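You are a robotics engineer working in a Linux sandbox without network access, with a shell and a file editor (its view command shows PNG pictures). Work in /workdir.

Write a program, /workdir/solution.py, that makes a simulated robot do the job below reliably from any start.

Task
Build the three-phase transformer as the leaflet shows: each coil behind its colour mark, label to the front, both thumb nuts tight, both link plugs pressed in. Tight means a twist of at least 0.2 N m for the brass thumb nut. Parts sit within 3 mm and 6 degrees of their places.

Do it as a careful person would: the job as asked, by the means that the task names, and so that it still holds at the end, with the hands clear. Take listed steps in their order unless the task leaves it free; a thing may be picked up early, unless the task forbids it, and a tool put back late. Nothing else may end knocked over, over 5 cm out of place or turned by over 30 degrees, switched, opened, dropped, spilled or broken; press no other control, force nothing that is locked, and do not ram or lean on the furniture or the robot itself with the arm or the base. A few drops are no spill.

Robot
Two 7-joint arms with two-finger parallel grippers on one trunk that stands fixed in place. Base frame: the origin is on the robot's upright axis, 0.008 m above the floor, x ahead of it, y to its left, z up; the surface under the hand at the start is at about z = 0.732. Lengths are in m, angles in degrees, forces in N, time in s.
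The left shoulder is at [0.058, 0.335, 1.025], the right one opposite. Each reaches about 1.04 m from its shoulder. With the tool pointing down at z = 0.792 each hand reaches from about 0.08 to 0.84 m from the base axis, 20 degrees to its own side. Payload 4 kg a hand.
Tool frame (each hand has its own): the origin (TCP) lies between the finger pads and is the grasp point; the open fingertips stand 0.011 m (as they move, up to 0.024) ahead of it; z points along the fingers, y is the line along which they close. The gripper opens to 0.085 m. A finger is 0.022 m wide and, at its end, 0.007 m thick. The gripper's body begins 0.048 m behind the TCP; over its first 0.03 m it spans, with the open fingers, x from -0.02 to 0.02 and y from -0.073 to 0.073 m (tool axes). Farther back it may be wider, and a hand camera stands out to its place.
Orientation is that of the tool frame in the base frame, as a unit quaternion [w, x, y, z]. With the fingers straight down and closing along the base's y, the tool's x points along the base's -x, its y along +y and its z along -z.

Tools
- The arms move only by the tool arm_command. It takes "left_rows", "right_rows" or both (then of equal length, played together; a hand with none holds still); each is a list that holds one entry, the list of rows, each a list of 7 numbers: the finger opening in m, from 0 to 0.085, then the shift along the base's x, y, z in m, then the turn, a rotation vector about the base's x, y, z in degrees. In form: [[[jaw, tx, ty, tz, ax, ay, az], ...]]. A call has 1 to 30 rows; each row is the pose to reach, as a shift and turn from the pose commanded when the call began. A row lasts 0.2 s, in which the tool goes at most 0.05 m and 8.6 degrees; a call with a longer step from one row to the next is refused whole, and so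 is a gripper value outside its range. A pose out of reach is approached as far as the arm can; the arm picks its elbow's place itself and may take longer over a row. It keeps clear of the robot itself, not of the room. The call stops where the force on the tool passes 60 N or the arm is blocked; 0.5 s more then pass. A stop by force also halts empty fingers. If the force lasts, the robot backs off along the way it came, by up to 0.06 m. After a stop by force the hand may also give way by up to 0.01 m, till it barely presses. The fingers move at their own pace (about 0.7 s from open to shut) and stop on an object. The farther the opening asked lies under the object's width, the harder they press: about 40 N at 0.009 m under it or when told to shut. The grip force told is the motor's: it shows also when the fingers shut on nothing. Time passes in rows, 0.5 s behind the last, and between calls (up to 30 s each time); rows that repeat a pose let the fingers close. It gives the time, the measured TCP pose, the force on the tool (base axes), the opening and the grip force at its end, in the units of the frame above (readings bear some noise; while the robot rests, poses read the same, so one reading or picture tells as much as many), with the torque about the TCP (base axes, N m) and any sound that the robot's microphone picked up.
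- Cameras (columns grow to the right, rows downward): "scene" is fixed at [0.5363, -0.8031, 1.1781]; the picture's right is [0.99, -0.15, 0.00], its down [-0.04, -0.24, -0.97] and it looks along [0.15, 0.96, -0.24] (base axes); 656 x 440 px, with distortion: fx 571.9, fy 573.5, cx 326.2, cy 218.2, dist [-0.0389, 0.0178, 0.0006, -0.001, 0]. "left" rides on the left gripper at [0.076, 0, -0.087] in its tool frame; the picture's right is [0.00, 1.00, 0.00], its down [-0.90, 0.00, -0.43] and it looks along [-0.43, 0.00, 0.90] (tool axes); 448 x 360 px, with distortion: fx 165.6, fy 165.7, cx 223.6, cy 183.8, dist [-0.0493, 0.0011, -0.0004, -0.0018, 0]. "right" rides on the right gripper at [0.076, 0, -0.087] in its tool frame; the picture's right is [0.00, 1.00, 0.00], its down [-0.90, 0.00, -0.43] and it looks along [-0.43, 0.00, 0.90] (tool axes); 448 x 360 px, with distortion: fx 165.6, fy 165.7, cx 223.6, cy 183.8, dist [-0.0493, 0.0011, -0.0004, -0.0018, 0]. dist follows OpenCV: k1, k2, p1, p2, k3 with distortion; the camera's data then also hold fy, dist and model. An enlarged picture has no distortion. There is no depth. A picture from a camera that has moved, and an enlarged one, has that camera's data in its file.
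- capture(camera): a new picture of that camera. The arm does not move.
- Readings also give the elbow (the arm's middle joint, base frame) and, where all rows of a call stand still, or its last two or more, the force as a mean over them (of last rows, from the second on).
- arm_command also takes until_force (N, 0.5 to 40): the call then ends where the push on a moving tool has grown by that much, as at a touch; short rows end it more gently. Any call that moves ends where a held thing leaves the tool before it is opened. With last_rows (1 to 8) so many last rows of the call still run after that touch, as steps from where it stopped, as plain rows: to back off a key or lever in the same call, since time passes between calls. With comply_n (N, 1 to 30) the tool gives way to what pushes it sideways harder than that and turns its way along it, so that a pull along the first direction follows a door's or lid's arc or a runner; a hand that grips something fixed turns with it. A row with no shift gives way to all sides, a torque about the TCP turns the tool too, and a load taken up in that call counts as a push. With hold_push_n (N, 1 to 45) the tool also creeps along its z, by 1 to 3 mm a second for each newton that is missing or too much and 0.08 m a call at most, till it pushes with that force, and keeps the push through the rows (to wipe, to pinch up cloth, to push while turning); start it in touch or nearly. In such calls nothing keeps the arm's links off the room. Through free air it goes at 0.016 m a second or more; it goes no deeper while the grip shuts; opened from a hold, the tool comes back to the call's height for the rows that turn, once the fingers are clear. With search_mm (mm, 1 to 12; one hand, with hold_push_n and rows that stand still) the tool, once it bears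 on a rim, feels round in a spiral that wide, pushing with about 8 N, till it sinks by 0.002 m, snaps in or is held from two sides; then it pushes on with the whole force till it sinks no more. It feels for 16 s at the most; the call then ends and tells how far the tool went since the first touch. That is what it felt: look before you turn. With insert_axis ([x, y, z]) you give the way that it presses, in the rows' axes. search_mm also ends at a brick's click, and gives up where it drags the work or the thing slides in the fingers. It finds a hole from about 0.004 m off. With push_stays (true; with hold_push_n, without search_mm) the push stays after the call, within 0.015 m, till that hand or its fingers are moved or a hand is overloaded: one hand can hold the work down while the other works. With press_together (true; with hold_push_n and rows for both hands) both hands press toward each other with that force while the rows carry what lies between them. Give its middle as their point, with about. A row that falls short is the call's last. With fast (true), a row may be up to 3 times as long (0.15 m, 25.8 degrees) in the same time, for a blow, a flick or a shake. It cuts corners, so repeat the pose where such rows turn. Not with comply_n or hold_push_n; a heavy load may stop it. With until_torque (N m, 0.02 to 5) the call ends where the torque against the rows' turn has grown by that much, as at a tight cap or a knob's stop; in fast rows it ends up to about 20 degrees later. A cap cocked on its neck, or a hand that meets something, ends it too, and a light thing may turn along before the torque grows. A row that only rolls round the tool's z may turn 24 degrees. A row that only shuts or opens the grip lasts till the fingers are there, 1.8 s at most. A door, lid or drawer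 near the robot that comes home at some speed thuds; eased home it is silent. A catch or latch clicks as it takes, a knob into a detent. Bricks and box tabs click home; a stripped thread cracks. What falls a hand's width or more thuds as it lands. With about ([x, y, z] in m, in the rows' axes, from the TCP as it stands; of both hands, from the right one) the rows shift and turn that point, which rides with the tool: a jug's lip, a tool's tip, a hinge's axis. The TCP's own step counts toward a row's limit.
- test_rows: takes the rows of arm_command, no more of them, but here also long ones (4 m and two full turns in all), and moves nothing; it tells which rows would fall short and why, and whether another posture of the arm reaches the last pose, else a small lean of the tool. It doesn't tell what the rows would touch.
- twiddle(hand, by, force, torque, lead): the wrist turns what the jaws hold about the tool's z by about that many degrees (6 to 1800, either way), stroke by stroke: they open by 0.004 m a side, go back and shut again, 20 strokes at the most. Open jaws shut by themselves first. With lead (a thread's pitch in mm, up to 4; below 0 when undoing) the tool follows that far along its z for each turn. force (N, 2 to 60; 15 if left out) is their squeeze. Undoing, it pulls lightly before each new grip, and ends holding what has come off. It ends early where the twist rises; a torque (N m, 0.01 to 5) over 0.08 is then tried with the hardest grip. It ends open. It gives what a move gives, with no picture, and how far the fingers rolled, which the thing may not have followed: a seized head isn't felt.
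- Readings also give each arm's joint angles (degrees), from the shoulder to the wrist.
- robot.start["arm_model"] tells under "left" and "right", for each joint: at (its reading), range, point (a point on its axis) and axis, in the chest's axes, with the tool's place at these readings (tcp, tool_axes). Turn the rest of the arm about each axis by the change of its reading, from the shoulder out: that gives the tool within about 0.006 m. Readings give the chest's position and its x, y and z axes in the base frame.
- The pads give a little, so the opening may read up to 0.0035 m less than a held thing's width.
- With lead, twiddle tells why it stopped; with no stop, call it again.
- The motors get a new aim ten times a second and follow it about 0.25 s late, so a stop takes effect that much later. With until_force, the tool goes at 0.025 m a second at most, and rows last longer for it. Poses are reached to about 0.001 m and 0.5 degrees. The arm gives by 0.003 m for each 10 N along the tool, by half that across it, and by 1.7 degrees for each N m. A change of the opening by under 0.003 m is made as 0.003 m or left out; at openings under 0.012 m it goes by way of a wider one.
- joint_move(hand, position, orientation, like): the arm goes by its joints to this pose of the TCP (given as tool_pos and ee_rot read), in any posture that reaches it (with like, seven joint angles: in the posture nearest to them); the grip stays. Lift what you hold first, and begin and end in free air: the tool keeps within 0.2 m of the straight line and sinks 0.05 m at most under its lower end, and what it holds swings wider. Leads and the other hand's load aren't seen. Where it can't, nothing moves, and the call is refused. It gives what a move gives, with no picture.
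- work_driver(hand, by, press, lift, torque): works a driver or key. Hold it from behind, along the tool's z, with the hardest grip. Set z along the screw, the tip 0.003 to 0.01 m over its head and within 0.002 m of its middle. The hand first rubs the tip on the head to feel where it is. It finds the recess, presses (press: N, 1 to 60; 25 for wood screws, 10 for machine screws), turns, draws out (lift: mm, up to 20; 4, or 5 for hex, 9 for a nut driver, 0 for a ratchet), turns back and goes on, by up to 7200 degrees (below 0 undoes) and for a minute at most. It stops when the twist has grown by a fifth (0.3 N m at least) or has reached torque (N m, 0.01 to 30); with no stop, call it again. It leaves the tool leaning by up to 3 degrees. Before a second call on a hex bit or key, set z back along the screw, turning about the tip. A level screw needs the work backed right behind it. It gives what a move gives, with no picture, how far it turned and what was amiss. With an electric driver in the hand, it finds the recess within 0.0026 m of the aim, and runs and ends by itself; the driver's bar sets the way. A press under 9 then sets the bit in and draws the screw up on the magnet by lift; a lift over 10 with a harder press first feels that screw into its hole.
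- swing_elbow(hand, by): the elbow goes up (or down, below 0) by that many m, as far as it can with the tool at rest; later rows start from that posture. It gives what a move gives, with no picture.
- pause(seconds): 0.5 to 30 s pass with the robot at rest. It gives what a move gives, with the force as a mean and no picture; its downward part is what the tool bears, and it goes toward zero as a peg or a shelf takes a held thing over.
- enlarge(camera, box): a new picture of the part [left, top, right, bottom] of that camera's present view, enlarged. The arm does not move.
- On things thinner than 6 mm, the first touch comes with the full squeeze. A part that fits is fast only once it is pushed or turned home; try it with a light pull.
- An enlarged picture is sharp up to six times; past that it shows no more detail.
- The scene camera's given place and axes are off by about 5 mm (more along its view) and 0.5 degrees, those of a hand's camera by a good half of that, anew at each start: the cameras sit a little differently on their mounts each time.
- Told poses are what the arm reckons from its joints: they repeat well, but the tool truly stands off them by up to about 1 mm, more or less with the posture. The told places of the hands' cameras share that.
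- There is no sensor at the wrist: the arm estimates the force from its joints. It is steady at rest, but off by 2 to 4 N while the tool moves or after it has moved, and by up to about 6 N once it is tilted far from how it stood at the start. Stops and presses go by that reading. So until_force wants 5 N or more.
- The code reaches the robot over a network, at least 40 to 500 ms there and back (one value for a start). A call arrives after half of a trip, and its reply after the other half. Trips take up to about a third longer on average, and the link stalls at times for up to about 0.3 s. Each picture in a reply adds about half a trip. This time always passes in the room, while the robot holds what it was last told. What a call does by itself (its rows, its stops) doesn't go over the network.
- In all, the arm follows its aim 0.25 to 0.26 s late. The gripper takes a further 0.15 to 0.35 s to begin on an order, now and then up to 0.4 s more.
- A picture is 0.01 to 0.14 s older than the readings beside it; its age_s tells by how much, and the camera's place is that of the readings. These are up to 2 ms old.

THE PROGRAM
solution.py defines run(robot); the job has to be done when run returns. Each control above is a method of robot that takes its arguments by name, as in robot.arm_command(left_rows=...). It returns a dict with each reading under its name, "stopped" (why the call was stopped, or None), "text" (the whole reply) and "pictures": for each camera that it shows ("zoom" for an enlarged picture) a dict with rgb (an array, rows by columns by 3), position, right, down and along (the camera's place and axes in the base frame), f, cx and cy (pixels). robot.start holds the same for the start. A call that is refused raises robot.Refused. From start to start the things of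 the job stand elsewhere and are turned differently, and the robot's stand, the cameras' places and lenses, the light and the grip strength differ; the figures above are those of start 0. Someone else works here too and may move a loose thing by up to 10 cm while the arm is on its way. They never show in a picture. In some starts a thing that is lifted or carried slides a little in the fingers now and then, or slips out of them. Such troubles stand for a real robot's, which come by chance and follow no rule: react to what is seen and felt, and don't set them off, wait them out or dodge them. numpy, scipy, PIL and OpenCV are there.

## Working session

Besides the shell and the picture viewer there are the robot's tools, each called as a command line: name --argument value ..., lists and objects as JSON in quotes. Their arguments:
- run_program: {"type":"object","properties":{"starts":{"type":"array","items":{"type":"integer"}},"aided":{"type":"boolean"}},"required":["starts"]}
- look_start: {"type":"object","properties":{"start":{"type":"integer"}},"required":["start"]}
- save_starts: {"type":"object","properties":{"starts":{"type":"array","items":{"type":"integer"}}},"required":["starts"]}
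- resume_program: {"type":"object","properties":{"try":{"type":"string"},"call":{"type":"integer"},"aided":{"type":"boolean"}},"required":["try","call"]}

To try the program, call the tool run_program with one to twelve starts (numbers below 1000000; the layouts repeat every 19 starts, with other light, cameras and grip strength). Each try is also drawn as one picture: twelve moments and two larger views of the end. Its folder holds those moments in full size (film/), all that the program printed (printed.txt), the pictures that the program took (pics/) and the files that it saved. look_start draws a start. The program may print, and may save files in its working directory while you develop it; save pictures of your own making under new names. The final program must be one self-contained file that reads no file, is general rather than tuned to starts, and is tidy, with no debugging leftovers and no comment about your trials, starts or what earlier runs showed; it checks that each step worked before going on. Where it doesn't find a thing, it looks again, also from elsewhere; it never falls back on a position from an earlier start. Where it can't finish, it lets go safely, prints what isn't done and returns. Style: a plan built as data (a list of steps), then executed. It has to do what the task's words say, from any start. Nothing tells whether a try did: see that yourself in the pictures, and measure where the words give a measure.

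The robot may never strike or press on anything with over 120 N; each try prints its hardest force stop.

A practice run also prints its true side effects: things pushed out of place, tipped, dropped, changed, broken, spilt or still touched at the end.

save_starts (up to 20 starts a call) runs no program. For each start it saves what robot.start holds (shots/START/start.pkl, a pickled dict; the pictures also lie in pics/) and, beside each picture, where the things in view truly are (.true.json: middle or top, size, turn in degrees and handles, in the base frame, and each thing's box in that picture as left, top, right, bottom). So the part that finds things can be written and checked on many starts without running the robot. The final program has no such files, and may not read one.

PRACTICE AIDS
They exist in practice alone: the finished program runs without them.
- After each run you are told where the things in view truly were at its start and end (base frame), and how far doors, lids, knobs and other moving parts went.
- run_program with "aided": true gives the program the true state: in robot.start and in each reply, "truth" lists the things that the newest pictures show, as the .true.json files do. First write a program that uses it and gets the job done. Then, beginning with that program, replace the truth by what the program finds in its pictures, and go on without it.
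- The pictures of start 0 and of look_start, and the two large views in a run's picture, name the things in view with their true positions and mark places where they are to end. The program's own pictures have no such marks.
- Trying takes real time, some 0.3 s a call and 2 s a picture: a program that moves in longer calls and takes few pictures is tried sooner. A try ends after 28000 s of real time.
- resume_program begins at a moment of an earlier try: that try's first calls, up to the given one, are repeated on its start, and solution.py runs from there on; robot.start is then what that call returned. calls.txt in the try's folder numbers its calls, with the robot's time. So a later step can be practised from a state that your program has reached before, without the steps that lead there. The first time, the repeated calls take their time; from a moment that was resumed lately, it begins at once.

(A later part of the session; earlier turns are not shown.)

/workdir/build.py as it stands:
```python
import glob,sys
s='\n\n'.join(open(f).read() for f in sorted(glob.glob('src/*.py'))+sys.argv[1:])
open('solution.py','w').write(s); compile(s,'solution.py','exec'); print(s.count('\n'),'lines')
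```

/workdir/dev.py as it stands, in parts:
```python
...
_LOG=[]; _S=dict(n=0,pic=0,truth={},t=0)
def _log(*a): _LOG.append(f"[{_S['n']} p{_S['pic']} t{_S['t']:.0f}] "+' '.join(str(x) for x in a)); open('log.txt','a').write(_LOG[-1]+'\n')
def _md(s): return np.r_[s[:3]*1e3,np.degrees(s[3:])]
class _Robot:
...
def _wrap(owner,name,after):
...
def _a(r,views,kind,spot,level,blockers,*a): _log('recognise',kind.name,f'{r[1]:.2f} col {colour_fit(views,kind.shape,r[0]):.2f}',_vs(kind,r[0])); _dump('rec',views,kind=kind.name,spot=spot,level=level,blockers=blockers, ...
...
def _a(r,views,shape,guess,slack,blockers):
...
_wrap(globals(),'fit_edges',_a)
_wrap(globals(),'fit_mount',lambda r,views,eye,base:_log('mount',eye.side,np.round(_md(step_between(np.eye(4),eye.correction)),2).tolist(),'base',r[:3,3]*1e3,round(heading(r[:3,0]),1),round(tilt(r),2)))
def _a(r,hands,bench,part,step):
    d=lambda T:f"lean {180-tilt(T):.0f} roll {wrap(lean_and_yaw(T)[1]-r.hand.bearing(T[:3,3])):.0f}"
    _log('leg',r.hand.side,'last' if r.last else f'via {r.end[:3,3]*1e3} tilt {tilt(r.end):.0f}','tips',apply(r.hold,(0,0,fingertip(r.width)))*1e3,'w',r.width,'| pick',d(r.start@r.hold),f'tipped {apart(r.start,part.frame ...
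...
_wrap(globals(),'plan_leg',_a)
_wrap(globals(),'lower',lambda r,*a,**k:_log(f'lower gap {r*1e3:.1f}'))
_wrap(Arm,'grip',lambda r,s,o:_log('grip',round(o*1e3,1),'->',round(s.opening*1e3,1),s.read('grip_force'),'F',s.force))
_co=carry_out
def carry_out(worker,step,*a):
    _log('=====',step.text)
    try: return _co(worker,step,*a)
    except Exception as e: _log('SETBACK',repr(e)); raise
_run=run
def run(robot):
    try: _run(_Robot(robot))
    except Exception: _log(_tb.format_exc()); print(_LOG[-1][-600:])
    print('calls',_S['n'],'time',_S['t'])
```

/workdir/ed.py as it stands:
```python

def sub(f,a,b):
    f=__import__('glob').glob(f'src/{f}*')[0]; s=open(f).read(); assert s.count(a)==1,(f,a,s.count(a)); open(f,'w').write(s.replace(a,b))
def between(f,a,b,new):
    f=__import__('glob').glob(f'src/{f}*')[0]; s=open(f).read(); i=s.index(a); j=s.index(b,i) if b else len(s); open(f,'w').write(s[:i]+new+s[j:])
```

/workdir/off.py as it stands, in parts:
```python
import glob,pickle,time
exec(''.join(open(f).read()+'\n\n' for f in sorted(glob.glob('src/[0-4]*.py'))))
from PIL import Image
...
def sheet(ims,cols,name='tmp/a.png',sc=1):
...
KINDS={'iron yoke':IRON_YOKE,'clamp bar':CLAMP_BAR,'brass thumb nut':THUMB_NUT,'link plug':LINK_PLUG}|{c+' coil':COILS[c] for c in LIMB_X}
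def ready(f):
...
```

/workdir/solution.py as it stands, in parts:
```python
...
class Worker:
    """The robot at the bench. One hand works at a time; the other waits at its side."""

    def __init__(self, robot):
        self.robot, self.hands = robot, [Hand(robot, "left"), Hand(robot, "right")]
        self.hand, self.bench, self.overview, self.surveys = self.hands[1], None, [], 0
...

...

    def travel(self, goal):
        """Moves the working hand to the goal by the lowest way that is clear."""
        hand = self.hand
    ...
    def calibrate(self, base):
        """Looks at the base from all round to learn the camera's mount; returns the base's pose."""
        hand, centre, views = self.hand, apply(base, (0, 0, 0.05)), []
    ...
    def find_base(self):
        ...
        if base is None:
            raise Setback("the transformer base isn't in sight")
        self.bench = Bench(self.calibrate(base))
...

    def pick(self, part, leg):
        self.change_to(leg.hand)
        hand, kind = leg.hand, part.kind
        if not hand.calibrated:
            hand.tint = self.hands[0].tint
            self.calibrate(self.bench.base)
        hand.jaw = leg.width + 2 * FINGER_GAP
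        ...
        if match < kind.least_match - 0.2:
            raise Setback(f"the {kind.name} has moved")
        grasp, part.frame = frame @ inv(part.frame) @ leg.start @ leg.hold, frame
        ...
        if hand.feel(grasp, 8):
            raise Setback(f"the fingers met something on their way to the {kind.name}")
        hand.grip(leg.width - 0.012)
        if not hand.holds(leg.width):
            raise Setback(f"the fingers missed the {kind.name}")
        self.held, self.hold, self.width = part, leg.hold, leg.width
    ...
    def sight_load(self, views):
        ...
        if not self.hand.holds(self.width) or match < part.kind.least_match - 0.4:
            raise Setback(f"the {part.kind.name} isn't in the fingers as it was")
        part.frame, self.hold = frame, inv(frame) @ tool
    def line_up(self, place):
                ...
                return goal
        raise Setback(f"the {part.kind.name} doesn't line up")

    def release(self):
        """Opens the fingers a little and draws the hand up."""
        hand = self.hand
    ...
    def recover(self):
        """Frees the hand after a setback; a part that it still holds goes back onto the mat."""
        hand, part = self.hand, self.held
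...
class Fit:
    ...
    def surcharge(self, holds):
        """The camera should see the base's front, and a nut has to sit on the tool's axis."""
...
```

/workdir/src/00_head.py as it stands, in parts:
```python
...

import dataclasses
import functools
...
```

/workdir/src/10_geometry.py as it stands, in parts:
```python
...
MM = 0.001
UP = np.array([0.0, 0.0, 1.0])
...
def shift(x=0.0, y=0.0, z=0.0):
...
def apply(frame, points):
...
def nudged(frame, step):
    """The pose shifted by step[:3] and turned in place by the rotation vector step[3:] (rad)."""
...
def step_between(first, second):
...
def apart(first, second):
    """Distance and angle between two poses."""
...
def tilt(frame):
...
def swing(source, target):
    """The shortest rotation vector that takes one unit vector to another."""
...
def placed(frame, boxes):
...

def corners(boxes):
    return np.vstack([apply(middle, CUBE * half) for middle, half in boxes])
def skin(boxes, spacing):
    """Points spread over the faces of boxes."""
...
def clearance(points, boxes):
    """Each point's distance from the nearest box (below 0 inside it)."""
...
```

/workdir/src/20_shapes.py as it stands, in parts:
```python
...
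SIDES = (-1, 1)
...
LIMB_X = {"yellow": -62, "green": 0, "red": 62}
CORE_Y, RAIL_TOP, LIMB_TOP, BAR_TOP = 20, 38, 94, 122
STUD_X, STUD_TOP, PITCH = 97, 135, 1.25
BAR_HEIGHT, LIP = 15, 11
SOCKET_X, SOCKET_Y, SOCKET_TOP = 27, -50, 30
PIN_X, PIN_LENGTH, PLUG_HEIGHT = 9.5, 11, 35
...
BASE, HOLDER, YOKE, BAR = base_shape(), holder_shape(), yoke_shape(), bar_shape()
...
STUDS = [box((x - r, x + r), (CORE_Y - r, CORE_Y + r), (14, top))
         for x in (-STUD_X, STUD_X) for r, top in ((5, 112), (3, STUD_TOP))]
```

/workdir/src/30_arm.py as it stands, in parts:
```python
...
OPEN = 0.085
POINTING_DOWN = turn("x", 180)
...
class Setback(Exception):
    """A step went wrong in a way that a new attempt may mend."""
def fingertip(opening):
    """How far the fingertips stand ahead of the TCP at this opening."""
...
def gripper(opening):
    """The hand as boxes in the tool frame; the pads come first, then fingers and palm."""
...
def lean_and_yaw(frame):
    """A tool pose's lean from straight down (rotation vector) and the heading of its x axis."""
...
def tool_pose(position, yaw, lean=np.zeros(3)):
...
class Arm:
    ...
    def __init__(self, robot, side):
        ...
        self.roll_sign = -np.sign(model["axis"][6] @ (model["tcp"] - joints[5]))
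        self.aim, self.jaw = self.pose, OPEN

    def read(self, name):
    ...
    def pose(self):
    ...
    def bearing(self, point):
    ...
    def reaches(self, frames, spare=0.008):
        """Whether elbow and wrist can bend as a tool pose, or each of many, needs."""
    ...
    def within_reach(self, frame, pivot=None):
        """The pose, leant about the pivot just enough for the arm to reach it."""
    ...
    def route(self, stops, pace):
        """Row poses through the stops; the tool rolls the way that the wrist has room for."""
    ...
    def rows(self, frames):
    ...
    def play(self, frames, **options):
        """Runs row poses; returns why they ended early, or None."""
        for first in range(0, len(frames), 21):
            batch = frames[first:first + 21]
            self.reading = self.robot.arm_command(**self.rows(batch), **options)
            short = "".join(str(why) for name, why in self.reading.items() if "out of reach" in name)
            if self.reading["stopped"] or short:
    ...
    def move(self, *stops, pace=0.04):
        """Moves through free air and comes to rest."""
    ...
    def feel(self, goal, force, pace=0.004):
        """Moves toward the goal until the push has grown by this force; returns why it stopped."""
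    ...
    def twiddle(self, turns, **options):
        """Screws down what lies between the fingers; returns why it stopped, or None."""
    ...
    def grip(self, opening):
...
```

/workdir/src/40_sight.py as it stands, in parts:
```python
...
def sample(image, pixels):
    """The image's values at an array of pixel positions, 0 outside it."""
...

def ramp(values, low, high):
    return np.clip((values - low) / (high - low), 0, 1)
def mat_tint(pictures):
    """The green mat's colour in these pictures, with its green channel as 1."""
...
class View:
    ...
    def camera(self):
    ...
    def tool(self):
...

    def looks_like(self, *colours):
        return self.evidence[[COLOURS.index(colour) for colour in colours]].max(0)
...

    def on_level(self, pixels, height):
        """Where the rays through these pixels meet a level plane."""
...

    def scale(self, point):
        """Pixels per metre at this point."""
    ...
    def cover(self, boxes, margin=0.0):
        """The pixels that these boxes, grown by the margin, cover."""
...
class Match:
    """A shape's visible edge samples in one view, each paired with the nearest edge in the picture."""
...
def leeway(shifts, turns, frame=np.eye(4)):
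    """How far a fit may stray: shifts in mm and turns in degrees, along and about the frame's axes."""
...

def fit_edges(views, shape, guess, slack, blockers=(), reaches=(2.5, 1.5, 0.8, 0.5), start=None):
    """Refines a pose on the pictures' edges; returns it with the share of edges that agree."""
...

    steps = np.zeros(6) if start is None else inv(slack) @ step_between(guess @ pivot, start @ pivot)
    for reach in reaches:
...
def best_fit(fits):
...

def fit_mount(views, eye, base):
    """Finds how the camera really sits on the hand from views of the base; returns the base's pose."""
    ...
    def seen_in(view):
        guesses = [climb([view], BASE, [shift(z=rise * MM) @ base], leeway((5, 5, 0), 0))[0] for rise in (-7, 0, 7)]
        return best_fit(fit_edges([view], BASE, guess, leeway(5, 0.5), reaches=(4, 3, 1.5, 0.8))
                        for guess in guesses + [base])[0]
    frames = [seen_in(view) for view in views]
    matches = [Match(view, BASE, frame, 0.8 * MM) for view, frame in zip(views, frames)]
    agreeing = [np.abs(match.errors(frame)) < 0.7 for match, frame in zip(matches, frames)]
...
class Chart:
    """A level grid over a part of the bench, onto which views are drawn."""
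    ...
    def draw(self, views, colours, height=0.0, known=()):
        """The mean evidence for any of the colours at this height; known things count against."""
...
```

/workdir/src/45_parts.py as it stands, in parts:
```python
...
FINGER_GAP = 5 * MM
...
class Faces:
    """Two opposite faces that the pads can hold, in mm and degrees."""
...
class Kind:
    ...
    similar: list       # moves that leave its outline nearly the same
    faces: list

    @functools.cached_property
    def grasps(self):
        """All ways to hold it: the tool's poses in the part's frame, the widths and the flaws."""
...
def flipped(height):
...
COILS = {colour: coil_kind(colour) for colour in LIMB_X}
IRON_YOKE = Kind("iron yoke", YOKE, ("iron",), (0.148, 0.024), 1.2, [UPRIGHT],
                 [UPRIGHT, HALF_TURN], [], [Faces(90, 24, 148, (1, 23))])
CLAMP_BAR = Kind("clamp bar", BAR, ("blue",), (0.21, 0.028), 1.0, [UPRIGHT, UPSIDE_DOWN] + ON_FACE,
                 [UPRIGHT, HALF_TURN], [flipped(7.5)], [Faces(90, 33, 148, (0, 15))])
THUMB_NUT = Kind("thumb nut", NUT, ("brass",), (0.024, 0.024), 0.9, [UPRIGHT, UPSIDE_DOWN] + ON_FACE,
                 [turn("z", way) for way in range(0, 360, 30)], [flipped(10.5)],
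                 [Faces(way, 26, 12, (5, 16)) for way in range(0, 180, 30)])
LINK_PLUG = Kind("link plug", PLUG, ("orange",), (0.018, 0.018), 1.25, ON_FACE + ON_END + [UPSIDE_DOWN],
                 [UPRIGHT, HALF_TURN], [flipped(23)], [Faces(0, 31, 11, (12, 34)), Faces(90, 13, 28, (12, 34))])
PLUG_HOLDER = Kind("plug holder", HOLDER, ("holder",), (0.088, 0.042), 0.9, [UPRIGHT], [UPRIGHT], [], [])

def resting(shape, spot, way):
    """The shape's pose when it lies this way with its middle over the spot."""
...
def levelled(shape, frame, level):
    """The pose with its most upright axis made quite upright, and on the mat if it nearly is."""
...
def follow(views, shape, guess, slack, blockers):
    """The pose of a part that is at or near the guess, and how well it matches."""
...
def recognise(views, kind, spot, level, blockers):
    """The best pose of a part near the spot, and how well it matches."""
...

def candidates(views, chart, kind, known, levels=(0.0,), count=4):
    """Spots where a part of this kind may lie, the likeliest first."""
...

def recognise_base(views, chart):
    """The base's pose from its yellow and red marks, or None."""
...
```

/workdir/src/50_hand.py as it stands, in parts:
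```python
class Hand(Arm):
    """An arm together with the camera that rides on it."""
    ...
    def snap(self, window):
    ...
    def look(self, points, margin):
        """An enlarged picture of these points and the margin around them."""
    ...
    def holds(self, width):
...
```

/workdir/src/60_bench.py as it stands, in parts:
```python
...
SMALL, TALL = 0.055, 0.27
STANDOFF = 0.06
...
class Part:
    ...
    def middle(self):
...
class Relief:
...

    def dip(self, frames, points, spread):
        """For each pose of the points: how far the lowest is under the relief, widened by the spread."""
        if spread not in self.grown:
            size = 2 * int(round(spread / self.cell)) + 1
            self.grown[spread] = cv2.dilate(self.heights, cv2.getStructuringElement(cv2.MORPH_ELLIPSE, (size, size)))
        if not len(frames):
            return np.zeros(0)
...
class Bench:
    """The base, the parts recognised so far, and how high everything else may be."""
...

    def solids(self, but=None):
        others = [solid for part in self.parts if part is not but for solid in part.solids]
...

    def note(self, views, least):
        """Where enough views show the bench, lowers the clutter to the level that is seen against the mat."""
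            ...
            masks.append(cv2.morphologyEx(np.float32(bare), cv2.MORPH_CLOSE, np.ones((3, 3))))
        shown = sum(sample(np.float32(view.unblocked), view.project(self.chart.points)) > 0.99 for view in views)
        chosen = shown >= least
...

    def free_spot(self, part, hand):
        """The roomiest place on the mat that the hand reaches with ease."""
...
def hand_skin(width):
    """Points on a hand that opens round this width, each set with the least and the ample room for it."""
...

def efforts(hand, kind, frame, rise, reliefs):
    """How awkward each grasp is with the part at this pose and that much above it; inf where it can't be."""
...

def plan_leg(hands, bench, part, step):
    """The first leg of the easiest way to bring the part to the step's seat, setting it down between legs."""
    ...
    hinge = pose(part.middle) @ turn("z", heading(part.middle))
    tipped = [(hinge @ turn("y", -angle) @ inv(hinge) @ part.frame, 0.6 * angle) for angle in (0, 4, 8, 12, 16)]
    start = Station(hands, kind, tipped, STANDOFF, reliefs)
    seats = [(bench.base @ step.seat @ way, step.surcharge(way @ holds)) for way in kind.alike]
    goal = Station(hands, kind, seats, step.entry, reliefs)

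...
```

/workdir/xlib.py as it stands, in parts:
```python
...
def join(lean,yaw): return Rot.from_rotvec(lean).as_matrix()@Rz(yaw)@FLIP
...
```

View /workdir/tmp/a.png

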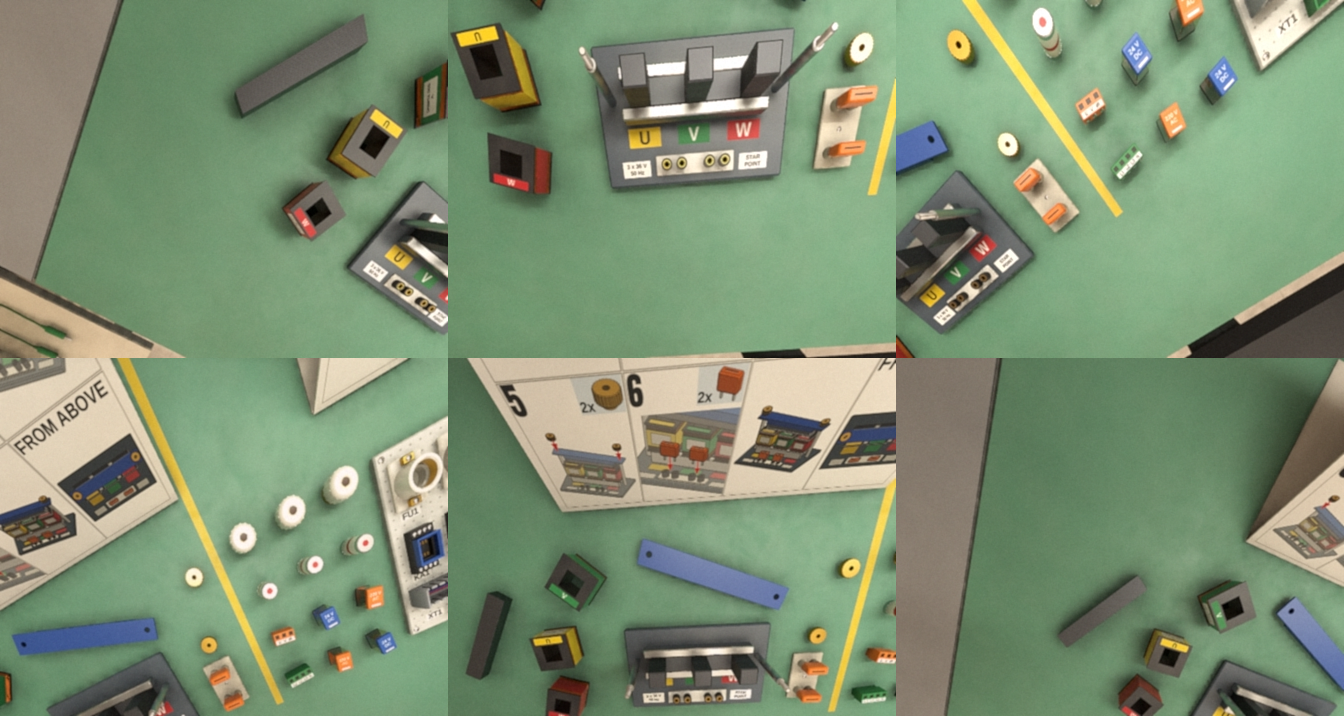

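```bash
cd /workdir && cp -r src src_v1 && cat > /tmp/e.py <<'EOF'
import sys; sys.path.insert(0,'.')
from ed import *
sub('20','97, 135, 1.25','97, 135, 1.0')
sub('20','STUD_X, STUD_TOP, PITCH = 97, 135, 1.0','STUD_X, STUD_TOP, THREAD_TOP, PITCH = 97, 135, 128.5, 1.0')
sub('10','''def corners(boxes):''','''def round_kernel(radius):
    return cv2.getStructuringElement(cv2.MORPH_ELLIPSE, (2 * int(round(radius)) + 1,) * 2)


def corners(boxes):''')
sub('10','''def round_kernel(radius):
    return cv2.getStructuringElement(cv2.MORPH_ELLIPSE, (2 * int(round(radius)) + 1,) * 2)


''','')
sub('40','''def ramp(values''','''def round_kernel(radius):
    return cv2.getStructuringElement(cv2.MORPH_ELLIPSE, (2 * int(round(radius)) + 1,) * 2)


def ramp(values''')
sub('40','''    def looks_like(self''','''    def without(self, boxes):
        """The same view with these boxes blanked out."""
        view = copy.copy(self)
        view.evidence = self.evidence * ~self.cover(boxes, MM / 2)
        return view

    def looks_like(self''')
between('40','    def on_level(','    def scale(','')
sub('40','def fit_mount(views, eye, base):','def fit_mount(views, eye, base, blockers):')
sub('40','leeway(5, 0.5), reaches=(4, 3, 1.5, 0.8))','leeway(5, 0.5), blockers, reaches=(4, 3, 1.5, 0.8))')
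sub('40','Match(view, BASE, frame, 0.8 * MM) for','Match(view, BASE, frame, 0.8 * MM, blockers) for')
sub('40',', reaches=(2.5, 1.5, 0.8, 0.5), start=None):',', reaches=(2.5, 1.5, 0.8, 0.5)):')
sub('40','steps = np.zeros(6) if start is None else inv(slack) @ step_between(guess @ pivot, start @ pivot)','steps = np.zeros(6)')
sub('00','import dataclasses','import copy\nimport dataclasses')
sub('45','''    faces: list

''','''    faces: list
    count: int = 1

''')
sub('45','for way in range(0, 180, 30)])','for way in range(0, 180, 30)], count=2)')
sub('45','''[flipped(23)], [Faces(0, 31, 11, (12, 34)), Faces(90, 13, 28, (12, 34))])''','''[flipped(23)],
                 [Faces(0, 31, 11, (12, 34)), Faces(90, 13, 28, (12, 34))], count=2)''')
between('45','def candidates(','def recognise_base','''def candidates(views, chart, kind, known, count):
    """Spots where a part of this kind may lie, each with its merit."""
    height = 1.3 * kind.shape.middle[2]
    image = chart.draw(views, kind.colours, height, known)
    if len(kind.colours) > 2:
        own = np.maximum(chart.draw(views, kind.colours[:1], height, known) + 0.8, 0)
        image = (image + 1) * ramp(cv2.blur(own, (45, 45)), 0, 0.025) - 1
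    return chart.spots(image, *kind.footprint, count)


''')
sub('60','''            size = 2 * int(round(spread / self.cell)) + 1
            self.grown[spread] = cv2.dilate(self.heights, cv2.getStructuringElement(cv2.MORPH_ELLIPSE, (size, size)))
''','''            self.grown[spread] = cv2.dilate(self.heights, round_kernel(spread / self.cell))
''')
sub('60','''    def dip(self''','''    def support(self, points, radius):
        """The height at these points of what is broad enough for a disc of this radius."""
        broad = cv2.morphologyEx(self.heights, cv2.MORPH_OPEN, round_kernel(radius / self.cell))
        return sample(broad, apply(self.to_image, points)[..., :2] / self.cell)

    def dip(self''')
between('60','    def note(self','        shown = sum','''    def parts_of(self, kind):
        return [part for part in self.parts if part.kind is kind]

    def bare(self, view):
        """Where a view shows the mat, a yellow line on it or a known thing."""
        mat, yellow = (view.looks_like(colour) > -0.4 for colour in ("mat", "yellow"))
        kernel = round_kernel(8 * MM * view.focus / (view.camera[2, 3] - self.level))
        thin = cv2.morphologyEx(np.uint8(~mat), cv2.MORPH_OPEN, kernel) == 0
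        bare = (mat | yellow & thin) & view.unblocked | view.cover(self.solids(), 3 * MM)
        return cv2.morphologyEx(np.uint8(bare), cv2.MORPH_CLOSE, np.ones((3, 3)))

    def note(self, views, least):
        """Where enough views show the bench, lowers the clutter to the level that is seen against the mat."""
        masks = [self.bare(view) for view in views]
''')
sub('60','''    def free_spot(self''','''    def chart_round(self, point, reach):
        """A chart that lies on the mat and on the known things round a point."""
        chart = Chart(shift(*point[:2], self.level), (-reach, reach), (-reach, reach))
        chart.points[..., 2] += self.reliefs()[0].support(chart.points, 0.01)
        return chart

    def likely_places(self, views, kind, vacated):
        """Where far views hint at a part of this kind: first on the mat, then on the base."""
        clutter = self.reliefs()[1]

        def doubt(candidate):
            merit, spot = candidate
            too_wide = max(clutter.dip(spot[None], np.zeros((1, 3)), 0)[0] - SMALL - 1.5 * kind.footprint[1], 0)
            return 10 * too_wide + 0.5 * apart(spot, self.base)[0] - merit

        on_mat = sorted(candidates(views, self.chart, kind, self.solids() + vacated, 20), key=doubt)[:5]
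        on_base = candidates(views, self.chart_round(self.base[:3, 3], 0.13), kind, [], 4)
        return [[apply(spot, kind.shape.middle * UP) for _, spot in spots] for spots in (on_mat, on_base)]

    def discern(self, views, chart, kind):
        """A part of this kind that the views show on the chart and that isn't known yet, or None."""
        known, spots = self.solids(), []
        views = [view.without([solid for twin in self.parts_of(kind) for solid in twin.solids]) for view in views]
        for _, spot in candidates(views, chart, kind, known, 2) + candidates(views, chart, kind, [], 2 * kind.count):
            if all(apart(spot, other)[0] > 4 * MM for other in spots):
                spots.append(spot)
        fits = [recognise(views, kind, spot, self.level, known) for spot in spots]
        fits = [(frame, match) for frame, match in fits if match > kind.least_match
                and (clearance(apply(frame, kind.shape.edges[:, :3]), known) < -2 * MM).mean() < 0.1]
        return Part(kind, best_fit(fits)[0]) if fits else None

    def free_spot(self''')
sub('60','def plan_leg(hands, bench, part, step):','def plan_leg(hands, bench, part, step, mishaps):')
sub('60','''    tipped = [(hinge @ turn("y", -angle) @ inv(hinge) @ part.frame, 0.6 * angle) for angle in (0, 4, 8, 12, 16)]
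''','''    shunned = sum(norm((part.frame @ holds - tool)[:, :3] * (1, 1, 1, 20), axis=(1, 2)) < 0.5 for tool in mishaps)
    tipped = [(hinge @ turn("y", -angle) @ inv(hinge) @ part.frame, 0.6 * angle + 1.5 * shunned)
              for angle in (0, 4, 8, 12, 16)]
''')
sub('30','''        self.aim, self.jaw = self.pose, OPEN
''','''        self.aim, self.jaw, self.heard = self.pose, OPEN, ""
''')
sub('30','''        for first in range(0, len(frames), 21):
            batch = frames[first:first + 21]
            self.reading = self.robot.arm_command(**self.rows(batch), **options)
''','''        self.heard = ""
        for first in range(0, len(frames), 21):
            batch = frames[first:first + 21]
            self.reading = self.robot.arm_command(**self.rows(batch), **options)
            self.heard += str(self.reading.get("heard", ""))
''')
EOF
python3 /tmp/e.py
cat > src/70_worker.py <<'EOF'
# ---------------------------------------------------------------------------
# Looking round, fetching parts and lining them up
# ---------------------------------------------------------------------------

NOMINAL_LEVEL = 0.74
SURVEY = [(0.5, 0.6), (0.5, 0.3), (0.5, 0.0), (0.74, 0.0), (0.76, 0.3), (0.74, 0.6)]
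SURVEY_WINDOW = (94, 0, 354, 208)
CALIBRATION = [(180, 0), (90, 0), (0, 0), (-60, 0), (-45, 25), (90, -25)]


class Worker:
    """The robot at the bench. One hand works at a time; the other waits at its side."""

    def __init__(self, robot):
        self.hands = [Hand(robot, "left"), Hand(robot, "right")]
        self.hand, self.bench = self.hands[1], None
        self.offsets = itertools.cycle((0.0, 0.06, -0.06, 0.12, -0.12))
        self.overview, self.vacated = [], []    # the last survey, and what has been taken away since
        self.held, self.hold, self.leg = None, None, None
        self.mishaps = []                       # tool poses of picks that came to nothing

    # Moving about

    def travel(self, goal):
        """Moves the working hand to the goal by the lowest way that is clear."""
        hand = self.hand
        if self.bench is None:
            hand.move(goal)
            return
        load = placed(inv(self.hold), self.held.kind.shape.solids) if self.held else []
        points = skin(gripper(max(hand.opening, hand.jaw)) + load, 15 * MM)
        reliefs, ways = self.bench.reliefs(self.held), []
        for level in min(hand.aim[2, 3], goal[2, 3]) + np.arange(0, 0.25, 0.01):
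            first, second = (hand.within_reach(shift(z=level - end[2, 3]) @ end) if level > end[2, 3] else end
                             for end in (hand.aim, goal))
            across = np.array(hand.route([first, second], 0.015)[len(hand.route([first], 0.015)) - 1:])
            dip = max(relief.dip(across, points, 15 * MM).max() for relief in reliefs)
            ways.append((dip, [first, first, second, second, goal]))
            if dip < -12 * MM:
                break
        hand.move(*min(ways, key=lambda way: way[0])[1], pace=0.025 if self.held else 0.04)

    def park(self):
        hand = self.hand
        place = np.array([0.36, np.sign(hand.shoulder[1]) * 0.5, 1.05])
        roll = lean_and_yaw(hand.pose)[1] - hand.bearing(hand.pose[:3, 3])
        self.travel(tool_pose(place, hand.bearing(place) + roll))

    def change_to(self, hand):
        if hand is not self.hand:
            self.park()
            self.hand = hand

    # Looking round

    def survey(self):
        """Pictures the whole bench, each time from other places."""
        self.change_to(self.hands[0])
        views, aside = [], next(self.offsets)
        for x, y in SURVEY:
            self.travel(self.hand.above(np.array([x, y, NOMINAL_LEVEL]), 0.4, aside))
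            views.append(self.hand.snap(SURVEY_WINDOW))
        self.hand.tint = mat_tint([view.rgb for view in views])
        self.overview, self.vacated = views, []
        if self.bench:
            self.bench.parts = [part for part in self.bench.parts if part.fitted]
            self.bench.note(views, 1)

    def calibrate(self, base, blockers):
        """Looks at the base from all round to learn the camera's mount; returns the base's pose."""
        hand, centre, views = self.hand, apply(base, (0, 0, 0.05)), []
        for yaw, pitch in CALIBRATION:
            frame = pose(centre, base[:3, :3]) @ turn("z", yaw) @ turn("y", pitch) @ POINTING_DOWN
            self.travel(hand.within_reach(frame @ shift(-0.02, 0, -0.17), centre))
            views.append(hand.look(centre, 0.115))
        hand.tint, hand.calibrated = mat_tint([view.rgb for view in views]), True
        return fit_mount(views, hand, base, blockers)

    def find_base(self):
        self.survey()
        base = recognise_base(self.overview, Chart(shift(z=NOMINAL_LEVEL), (0.2, 1.05), (-0.4, 0.9)))
        if base is None:
            raise Setback("the transformer base isn't in sight")
        self.bench = Bench(self.calibrate(base, []))
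        self.bench.note(self.overview, 1)

    def find_holder(self):
        """Notes the plugs' holder as an obstacle; unrecognised, it counts as clutter."""
        holder = self.find(PLUG_HOLDER)
        if holder:
            holder.fitted = True

    def examine(self, kind, point):
        """Looks closely at a place and notes the parts of this kind there; returns the most upright, or None."""
        bench, reach, views, found = self.bench, max(kind.shape.radius + 0.03, 0.07), [], []
        tops = corners(bench.solids())
        height = np.max(tops[norm(tops[:, :2] - point[:2], axis=1) < 0.22, 2] - point[2] + 0.13, initial=0.25)
        self.change_to(self.hands[0])
        for aside in (0.055, -0.055):
            self.travel(self.hand.above(point, height, aside))
            views.append(self.hand.look(point, reach + 0.005))
        chart = bench.chart_round(point, reach)
        while len(bench.parts_of(kind)) < kind.count and (part := bench.discern(views, chart, kind)):
            bench.parts.append(part)
            found.append(part)
        bench.note(views, len(views))
        return max(found, key=lambda part: part.frame[2, 2], default=None)

    def places_to_look(self, kind, last):
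        """Where the part was last seen or the overview hints at one, then where a new survey does."""
        bench = self.bench
        loose = [part for part in bench.parts_of(kind) if not part.fitted]
        if loose:
            last = last if last in loose else loose[0]
            bench.parts.remove(last)
            yield last.middle
        else:
            yield from bench.likely_places(self.overview, kind, self.vacated)[0][:3]
        self.survey()
        yield from itertools.chain(*bench.likely_places(self.overview, kind, []))

    def find(self, kind, last=None):
        """A loose part of this kind, or None."""
        return next(filter(None, (self.examine(kind, point) for point in self.places_to_look(kind, last))), None)

    def sight(self, part, slack):
        """Sees where a part near the fingers really is; returns whether it is there."""
        view = self.hand.look(corners(part.solids), 0.015)
        frame, match = follow([view], part.kind.shape, part.frame, slack, self.bench.solids(part))
        if match < part.kind.least_match - 0.25:
            return False
        part.frame = frame
        return True

    # Handling parts

    def pick(self, part, leg):
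        self.change_to(leg.hand)
        hand, kind, planned = leg.hand, part.kind, part.frame
        if not hand.calibrated:
            self.calibrate(self.bench.base, self.bench.solids_of_parts())
        hand.jaw, self.leg = leg.width + 2 * FINGER_GAP, leg
        self.vacated += part.solids
        self.travel(shift(z=STANDOFF) @ leg.start @ leg.hold)
        seen = self.sight(part, leeway((2, 2, 0.4), (0.3, 0.3, 2)))
        distance, angle = apart(planned, part.frame)
        if not seen or distance > 6 * MM or angle > 8:
            self.leg = None
            raise Setback(f"the {kind.name} has moved")
        grasp = part.frame @ inv(planned) @ leg.start @ leg.hold
        hand.move(shift(z=STANDOFF) @ grasp)
        if hand.feel(grasp, 8):
            raise Setback(f"the fingers met something on their way to the {kind.name}")
        hand.grip(leg.width - 0.012)
        if not hand.holds(leg.width):
            raise Setback(f"the fingers missed the {kind.name}")
        self.held, self.hold = part, squared(inv(part.frame) @ grasp, leg.hold)
        hand.move(shift(z=STANDOFF) @ hand.aim, pace=0.008)

    def sight_load(self):
        """Sees how the held part sits in the fingers now; returns the views, or None if it isn't recognised."""
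        hand, part = self.hand, self.held
        if not hand.holds(self.leg.width):
            raise Setback(f"the {part.kind.name} has slipped out of the fingers")
        part.frame = hand.pose @ inv(self.hold)
        overhang = max(part.kind.shape.corners[:, 0].max() - 0.026, 0)
        near_end = part.middle + overhang * part.frame[:3, 0] * np.sign(self.hold[0, 0])
        views = [hand.look(near_end, 0.035), hand.look(near_end, 0.075)]
        frame, match = follow(views, part.kind.shape, views[0].tool @ inv(self.hold),
                              leeway((2, 0.5, 1.5), (0.5, 3, 0.5), hand.pose), self.bench.solids(part))
        if match < part.kind.least_match - 0.4:
            return None
        part.frame, self.hold = frame, inv(frame) @ views[0].tool
        return views

    def line_up(self, seat, rise):
        """Holds the part this high over its seat, as seen together with the base; returns the tool's seated pose."""
        hand, part, bench = self.hand, self.held, self.bench
        self.travel(hand.within_reach(shift(z=rise + 0.018) @ bench.base @ seat @ self.hold))
        of_base = []
        for _ in range(5):
            views = self.sight_load()
            if not views:
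                raise Setback(f"the {part.kind.name} isn't in the fingers as it was")
            for view in views + [hand.look(apply(bench.base, BASE.edges[:, :3]), 0.005)]:
                view.load = part.solids
                of_base.append(view)
            base, match = fit_edges(of_base, BASE, bench.base, leeway(1, 0.1), bench.solids_of_parts(part))
            seated = base @ seat @ self.hold
            if match < 0.25:
                raise Setback("the base isn't seen where it was")
            if not has_room(hand, seated, self.leg.width, bench.reliefs(part)[0]):
                raise Setback(f"the {part.kind.name} has slid too far in the fingers")
            distance, angle = apart(shift(z=rise) @ seated, hand.pose)
            hand.move(shift(z=rise) @ seated, pace=0.005)
            if distance < 1.5 * MM and angle < 1.5:
                return seated
        raise Setback(f"the {part.kind.name} doesn't line up")

    def release(self):
        """Opens the fingers a little and draws the hand up."""
        hand = self.hand
        if self.held:
            self.held.frame = hand.pose @ inv(self.hold)
        self.held = self.leg = None
        hand.grip(max(hand.jaw, hand.opening + 2 * FINGER_GAP))
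        hand.move(hand.within_reach(shift(z=STANDOFF) @ hand.aim), pace=0.015)

    def set_down(self, frame):
        hand = self.hand
        self.travel(hand.within_reach(shift(z=STANDOFF) @ frame @ self.hold))
        self.sight_load()
        hand.move(hand.within_reach(shift(z=0.04) @ frame @ self.hold), pace=0.015)
        hand.feel(hand.within_reach(shift(z=-0.02) @ frame @ self.hold), 6)
        self.release()

    def recover(self):
        """Frees the hand after a setback; a part that it still holds goes back onto the mat."""
        hand, part, leg, bench = self.hand, self.held, self.leg, self.bench
        if part and not hand.holds(leg.width):
            self.release()
            part.frame = shift(z=bench.level + 0.02 - part.middle[2]) @ part.frame
            return
        if leg:
            self.mishaps.append(leg.start @ leg.hold)
        if not part:
            self.release()
            return
        hand.move(hand.within_reach(shift(z=STANDOFF) @ hand.aim), pace=0.008)
        lay = inv(bench.origin) @ levelled(part.kind.shape, leg.start, bench.level)
        self.set_down(resting(part.kind.shape, bench.free_spot(part, hand), pose(axes=lay[:3, :3])))
EOF
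cat > src/80_plan.py <<'EOF'
# ---------------------------------------------------------------------------
# The steps of the leaflet
# ---------------------------------------------------------------------------

ATTEMPTS = 7
NUT_TORQUE = 0.4


@dataclasses.dataclass
class Look:
    """A step that only finds something."""

    text: str
    do: object


@dataclasses.dataclass(eq=False)
class Fit:
    """A step that brings one part to its seat."""

    text: str
    kind: Kind
    place: tuple        # of the part's underside in the base's frame, in mm
    mouth: float        # height of that underside where the part first meets its guides, in mm
    part: Part = None

    @property
    def seat(self):
        return pose(np.array(self.place) * MM)

    @property
    def entry(self):
        return (self.mouth + 4 - self.place[2]) * MM

    def sits(self, bench):
        """Whether the part, as last seen, is in its seat."""
        offset = inv(bench.base @ self.seat) @ self.part.frame
        angle = min(apart(offset, way)[1] for way in self.kind.alike)
        return (norm(offset[:2, 3]) < 3.5 * MM and offset[2, 3] < 3 * MM
                and (tilt(offset) if self.kind is THUMB_NUT else angle) < 6)

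    def lower(self, hand, seated, force=8):
        """Feels down toward the tool's seated pose; returns whether it got there."""
        hand.feel(shift(z=-0.003 - force * 0.5 * MM) @ seated, force)
        return hand.pose[2, 3] - seated[2, 3] < 2 * MM

    def insert(self, worker, seat):
        """Puts the held part in its seat and lets go; returns whether it is seen to sit there."""
        for _ in range(3):
            if self.lower(worker.hand, worker.line_up(seat, self.entry)):
                worker.release()
                return worker.sight(self.part, leeway(1.5, 1.5)) and self.sits(worker.bench)
        raise Setback(f"the {self.kind.name} doesn't go down to its seat")

    def do(self, worker):
        for _ in range(6):
            self.part = worker.find(self.kind, self.part)
            if self.part is None:
                raise Setback(f"no loose {self.kind.name} is in sight")
            if self.sits(worker.bench):
                break
            leg = plan_leg(worker.hands, worker.bench, self.part, self, worker.mishaps)
            worker.pick(self.part, leg)
            if not leg.last:
                worker.set_down(leg.end)
            elif self.insert(worker, inv(worker.bench.base) @ leg.end):
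                break
        else:
            raise Setback(f"the {self.kind.name} doesn't come to sit in its place")
        self.part.fitted = True


class PressIn(Fit):
    """A step that brings a plug to its sockets and presses it home."""

    def lower(self, hand, seated, force=40):
        super().lower(hand, seated, force)
        if "snap" not in hand.heard:
            touch = hand.pose
            pressing = shift(z=-0.015) @ touch
            hand.play(hand.route([pressing, pressing, pressing, touch, touch], 0.003))
        return "snap" in hand.heard


@dataclasses.dataclass(eq=False)
class Screw:
    """A step that turns a nut which is on its stud."""

    text: str
    fit: Fit

    def centre(self, worker):
        """Puts the open fingers round the nut, on its axis; returns how far it is above the bar."""
        hand, nut = worker.hand, self.fit.part
        nut.frame = pose(nut.frame[:3, 3])
        nut.fitted = worker.sight(nut, leeway((1, 1, 2), (1, 1, 3))) and self.fit.sits(worker.bench)
        if not nut.fitted:
            raise Setback("the thumb nut isn't upright on its stud")
        tips = nut.frame[:3, 3] + (4 * MM + fingertip(0.026)) * UP
        hand.move(tool_pose(tips, lean_and_yaw(hand.pose)[1]), pace=0.008)
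        return (inv(worker.bench.base) @ nut.frame)[2, 3] - BAR_TOP * MM

    def spin(self, worker, turns, **options):
        """Turns the nut on; returns why that ended early, or None."""
        nut = self.fit.part
        stopped = worker.hand.twiddle(turns, **options)
        nut.frame = shift(z=-worker.hand.reading["fingers rolled"] / 360 * PITCH * MM) @ nut.frame
        return stopped

    def do(self, worker):
        if not self.fit.part.fitted:
            self.fit.do(worker)
        above = self.fit.part.middle + 0.04 * UP
        hand = next((hand for hand in worker.hands if hand.reaches(tool_pose(above, 0))), worker.hand)
        worker.take_over(hand)
        hand.jaw = 0.026 + 2 * FINGER_GAP
        worker.travel(tool_pose(above, hand.bearing(above)))
        self.centre(worker)
        self.turn(worker)
        worker.release()


class RunDown(Screw):
    """Runs a nut down to just above the bar; any farther, and it would lever up the bar's other end."""

    def turn(self, worker):
        gap = self.centre(worker)
        for _ in range(8):
            if gap < 1.2 * MM:
                return
            self.spin(worker, min((gap / MM - 0.8) / PITCH, 2))
            gap = self.centre(worker)
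        raise Setback("the thumb nut doesn't run down")


class Tighten(Screw):
    """Turns a nut until it takes the full twist."""

    def turn(self, worker):
        for _ in range(3):
            tight = "torque asked" in str(self.spin(worker, 2, torque=NUT_TORQUE))
            if self.centre(worker) < 3 * MM and tight:
                return
        raise Setback("the thumb nut doesn't come tight on the bar")


def make_plan():
    """The leaflet's steps, in its order."""
    names = {-1: "left", 1: "right"}
    nuts = {side: Fit(f"put the {names[side]} thumb nut on its stud", THUMB_NUT,
                      (side * STUD_X, CORE_Y, THREAD_TOP), STUD_TOP) for side in SIDES}
    return [
        Look("find the transformer base", Worker.find_base),
        *[Fit(f"put the {colour} coil on its limb", COILS[colour], (x, CORE_Y, RAIL_TOP), LIMB_TOP)
          for colour, x in LIMB_X.items()],
        Fit("lay the yoke on the limbs", IRON_YOKE, (0, CORE_Y, LIMB_TOP), LIMB_TOP),
        Fit("put the clamp bar over the yoke", CLAMP_BAR, (0, CORE_Y, BAR_TOP - BAR_HEIGHT), STUD_TOP - LIP),
        nuts[-1],
        RunDown("run the left thumb nut down", nuts[-1]),
        nuts[1],
        RunDown("run the right thumb nut down", nuts[1]),
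        Tighten("tighten the right thumb nut", nuts[1]),
        Tighten("tighten the left thumb nut", nuts[-1]),
        Tighten("make sure that the right thumb nut is still tight", nuts[1]),
        Look("find the plugs' holder", Worker.find_holder),
        *[PressIn(f"press the {names[side]} link plug in", LINK_PLUG,
                  (side * SOCKET_X, SOCKET_Y, SOCKET_TOP - PIN_LENGTH), SOCKET_TOP) for side in SIDES],
    ]


def carry_out(worker, step, troubles):
    """Tries a step until it has worked; returns whether it did."""
    for attempt in range(ATTEMPTS):
        try:
            if attempt:
                worker.recover()
            step.do(worker)
            return True
        except troubles as trouble:
            print(f"Could not {step.text}: {trouble}")
    return False


def run(robot):
    worker, plan, troubles = Worker(robot), make_plan(), (Setback, robot.Refused)
    while plan and carry_out(worker, plan[0], troubles):
        plan.pop(0)
    carry_out(worker, Look("take the hands clear", Worker.withdraw), troubles)
    print("Not done: " + "; ".join(step.text for step in plan) if plan else "The transformer is built.")
EOF
cat > /tmp/e.py <<'EOF'
import sys; sys.path.insert(0,'.')
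from ed import *
sub('70','''    def pick(self, part, leg):
        self.change_to(leg.hand)
        hand, kind, planned = leg.hand, part.kind, part.frame
        if not hand.calibrated:
            self.calibrate(self.bench.base, self.bench.solids_of_parts())
''','''    def take_over(self, hand):
        """Makes this hand ready for close work."""
        self.change_to(hand)
        if not hand.calibrated:
            self.calibrate(self.bench.base, self.bench.solids_of_parts())

    def pick(self, part, leg):
        hand, kind, planned = leg.hand, part.kind, part.frame
        self.take_over(hand)
''')
open('src/70_worker.py','a').write('''
    def withdraw(self):
        self.recover()
        self.park()
''')
between('60','    def solids(self, but','    def parts_of','''    def solids_of_parts(self, but=None):
        return [solid for part in self.parts if part is not but for solid in part.solids]

    def solids(self, but=None):
        return placed(self.base, BASE.solids + STUDS) + self.solids_of_parts(but)

''')
sub('60','''def efforts(hand''','''def has_room(hand, tool, width, known):
    """Whether the hand can be at this pose and open there."""
    return hand.reaches(tool, 0) and all(known.dip(tool[None], points, 0) < 0 for points, _, _ in hand_skin(width))


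def squared(hold, intended):
    """A grasp as it is once the pads have turned and pushed the part's faces to themselves."""
    across = intended[:3, 1]
    return nudged(hold, np.r_[across * (across @ (intended - hold)[:3, 3]), swing(hold[:3, 1], across)])


def efforts(hand''')
sub('60','''    seats = [(bench.base @ step.seat @ way, step.surcharge(way @ holds)) for way in kind.alike]
''','''    blind = [2 * np.maximum((way @ holds)[:, 1, 0] + 0.5, 0) for way in kind.alike]
    seats = [(bench.base @ step.seat @ way, extra) for way, extra in zip(kind.alike, blind)]
''')
s=open('dev.py').read()
s=s.replace("lambda r,views,eye,base:","lambda r,views,eye,base,b:").replace("def _a(r,hands,bench,part,step):","def _a(r,hands,bench,part,step,m):")
s=s.replace("_wrap(globals(),'lower',lambda r,*a,**k:_log(f'lower gap {r*1e3:.1f}'))","_wrap(Fit,'lower',lambda r,s,hand,seated,*a,**k:_log(f'lower gap {(hand.pose-seated)[2,3]*1e3:.1f}'))\n_wrap(Screw,'centre',lambda r,*a:_log(f'nut gap {r*1e3:.1f}'))\n_wrap(Fit,'sits',lambda r,s,b:norm((inv(b.base@s.seat)@s.part.frame)[:3,3])<.02 and _log('sits',r,_md(step_between(np.eye(4),inv(b.base@s.seat)@s.part.frame))))\n_wrap(Worker,'survey',lambda r,s:_log('survey'))")
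i=s.index('_co=carry_out')
s=s[:i]+'''_co=carry_out
def carry_out(worker,step,*a):
    _log('=====',step.text); return _co(worker,step,*a)
_print=print
def print(*a): _log('PRINT',*a)
ONLY=None
_mp=make_plan
def make_plan():
    P=_mp()
    if not ONLY: return P
    def fake(s):
        def do(w):
            if isinstance(s,Fit) and s.kind is not THUMB_NUT and FAKE: w.bench.parts.append(Part(s.kind,w.bench.base@s.seat,True))
        return Look('skip',do)
    return [s if any(o in s.text for o in ONLY+('transformer base',)) else fake(s) for s in P]
_run=run
def run(robot):
    t0=_time.time()
    try: _run(_Robot(robot))
    except Exception: _log(_tb.format_exc())
    _print(_LOG[-1][-300:],'| setbacks',sum('Could not' in l for l in _LOG),'real',round(_time.time()-t0))
'''
open('dev.py','w').write(s)
EOF
python3 /tmp/e.py; python3 build.py dev.py; sed -i "s/src\/\[0-4\]/src\/[0-6]/; s/,e,b)$/,e,b,[])/" off.py
cat > t4.py <<'EOF'
from off import *
ims=[]
for n,f in enumerate(sorted(glob.glob('runs/00*/data.pkl'))):
    e,V,T,B=ready(f); b=Bench(B); t0=time.time(); b.note(V[:6],1); out=f[5:16]
    for nm,k in list(KINDS.items())+[('holder',PLUG_HOLDER)]:
        P=[np.array(t['centre']) for t in T if t['name']==nm] or [apply(B,(.185,-.025,.01))]
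        L=b.likely_places(V[:6],k,[])[0]
        out+=f' | {nm[:5]} '+''.join('X' if min(norm(p[:2]-q[:2]) for q in P)<.03 else '.' for p in L)
    print(out,round(time.time()-t0,1))
    k,c=b.reliefs(); ims.append(np.uint8(np.clip(np.dstack([(k.heights[::2,::2]>0)*255,k.heights[::2,::2]*1800,np.sqrt(c.heights/.27)*255]),0,255))[::-1])
sheet(ims,3,sc=.8)
EOF
python3 t4.py
```

```text
1733 lines
007_start15 | iron  X.... | clamp X | brass X...X | link  .XX.X | yello X...X | green XX | red c X.... | holde X.... 3.3
008_start10 | iron  X.... | clamp X.. | brass XX... | link  .XXXX | yello X.. | green X.X | red c XX. | holde .X... 3.1
009_start0/ | iron  X.... | clamp X. | brass X..X. | link  .XX.X | yello X. | green X | red c XX. | holde ..... 3.0
009_start11 | iron  X.... | clamp X.. | brass XX... | link  XX..X | yello X... | green X.. | red c X... | holde ..... 3.2
009_start18 | iron  X.... | clamp X. | brass XX... | link  XX... | yello XX... | green XX | red c X.. | holde X.... 3.2
009_start5/ | iron  X.... | clamp X.. | brass XX... | link  XX.X. | yello X..X. | green X... | red c X.... | holde X.... 3.4
```

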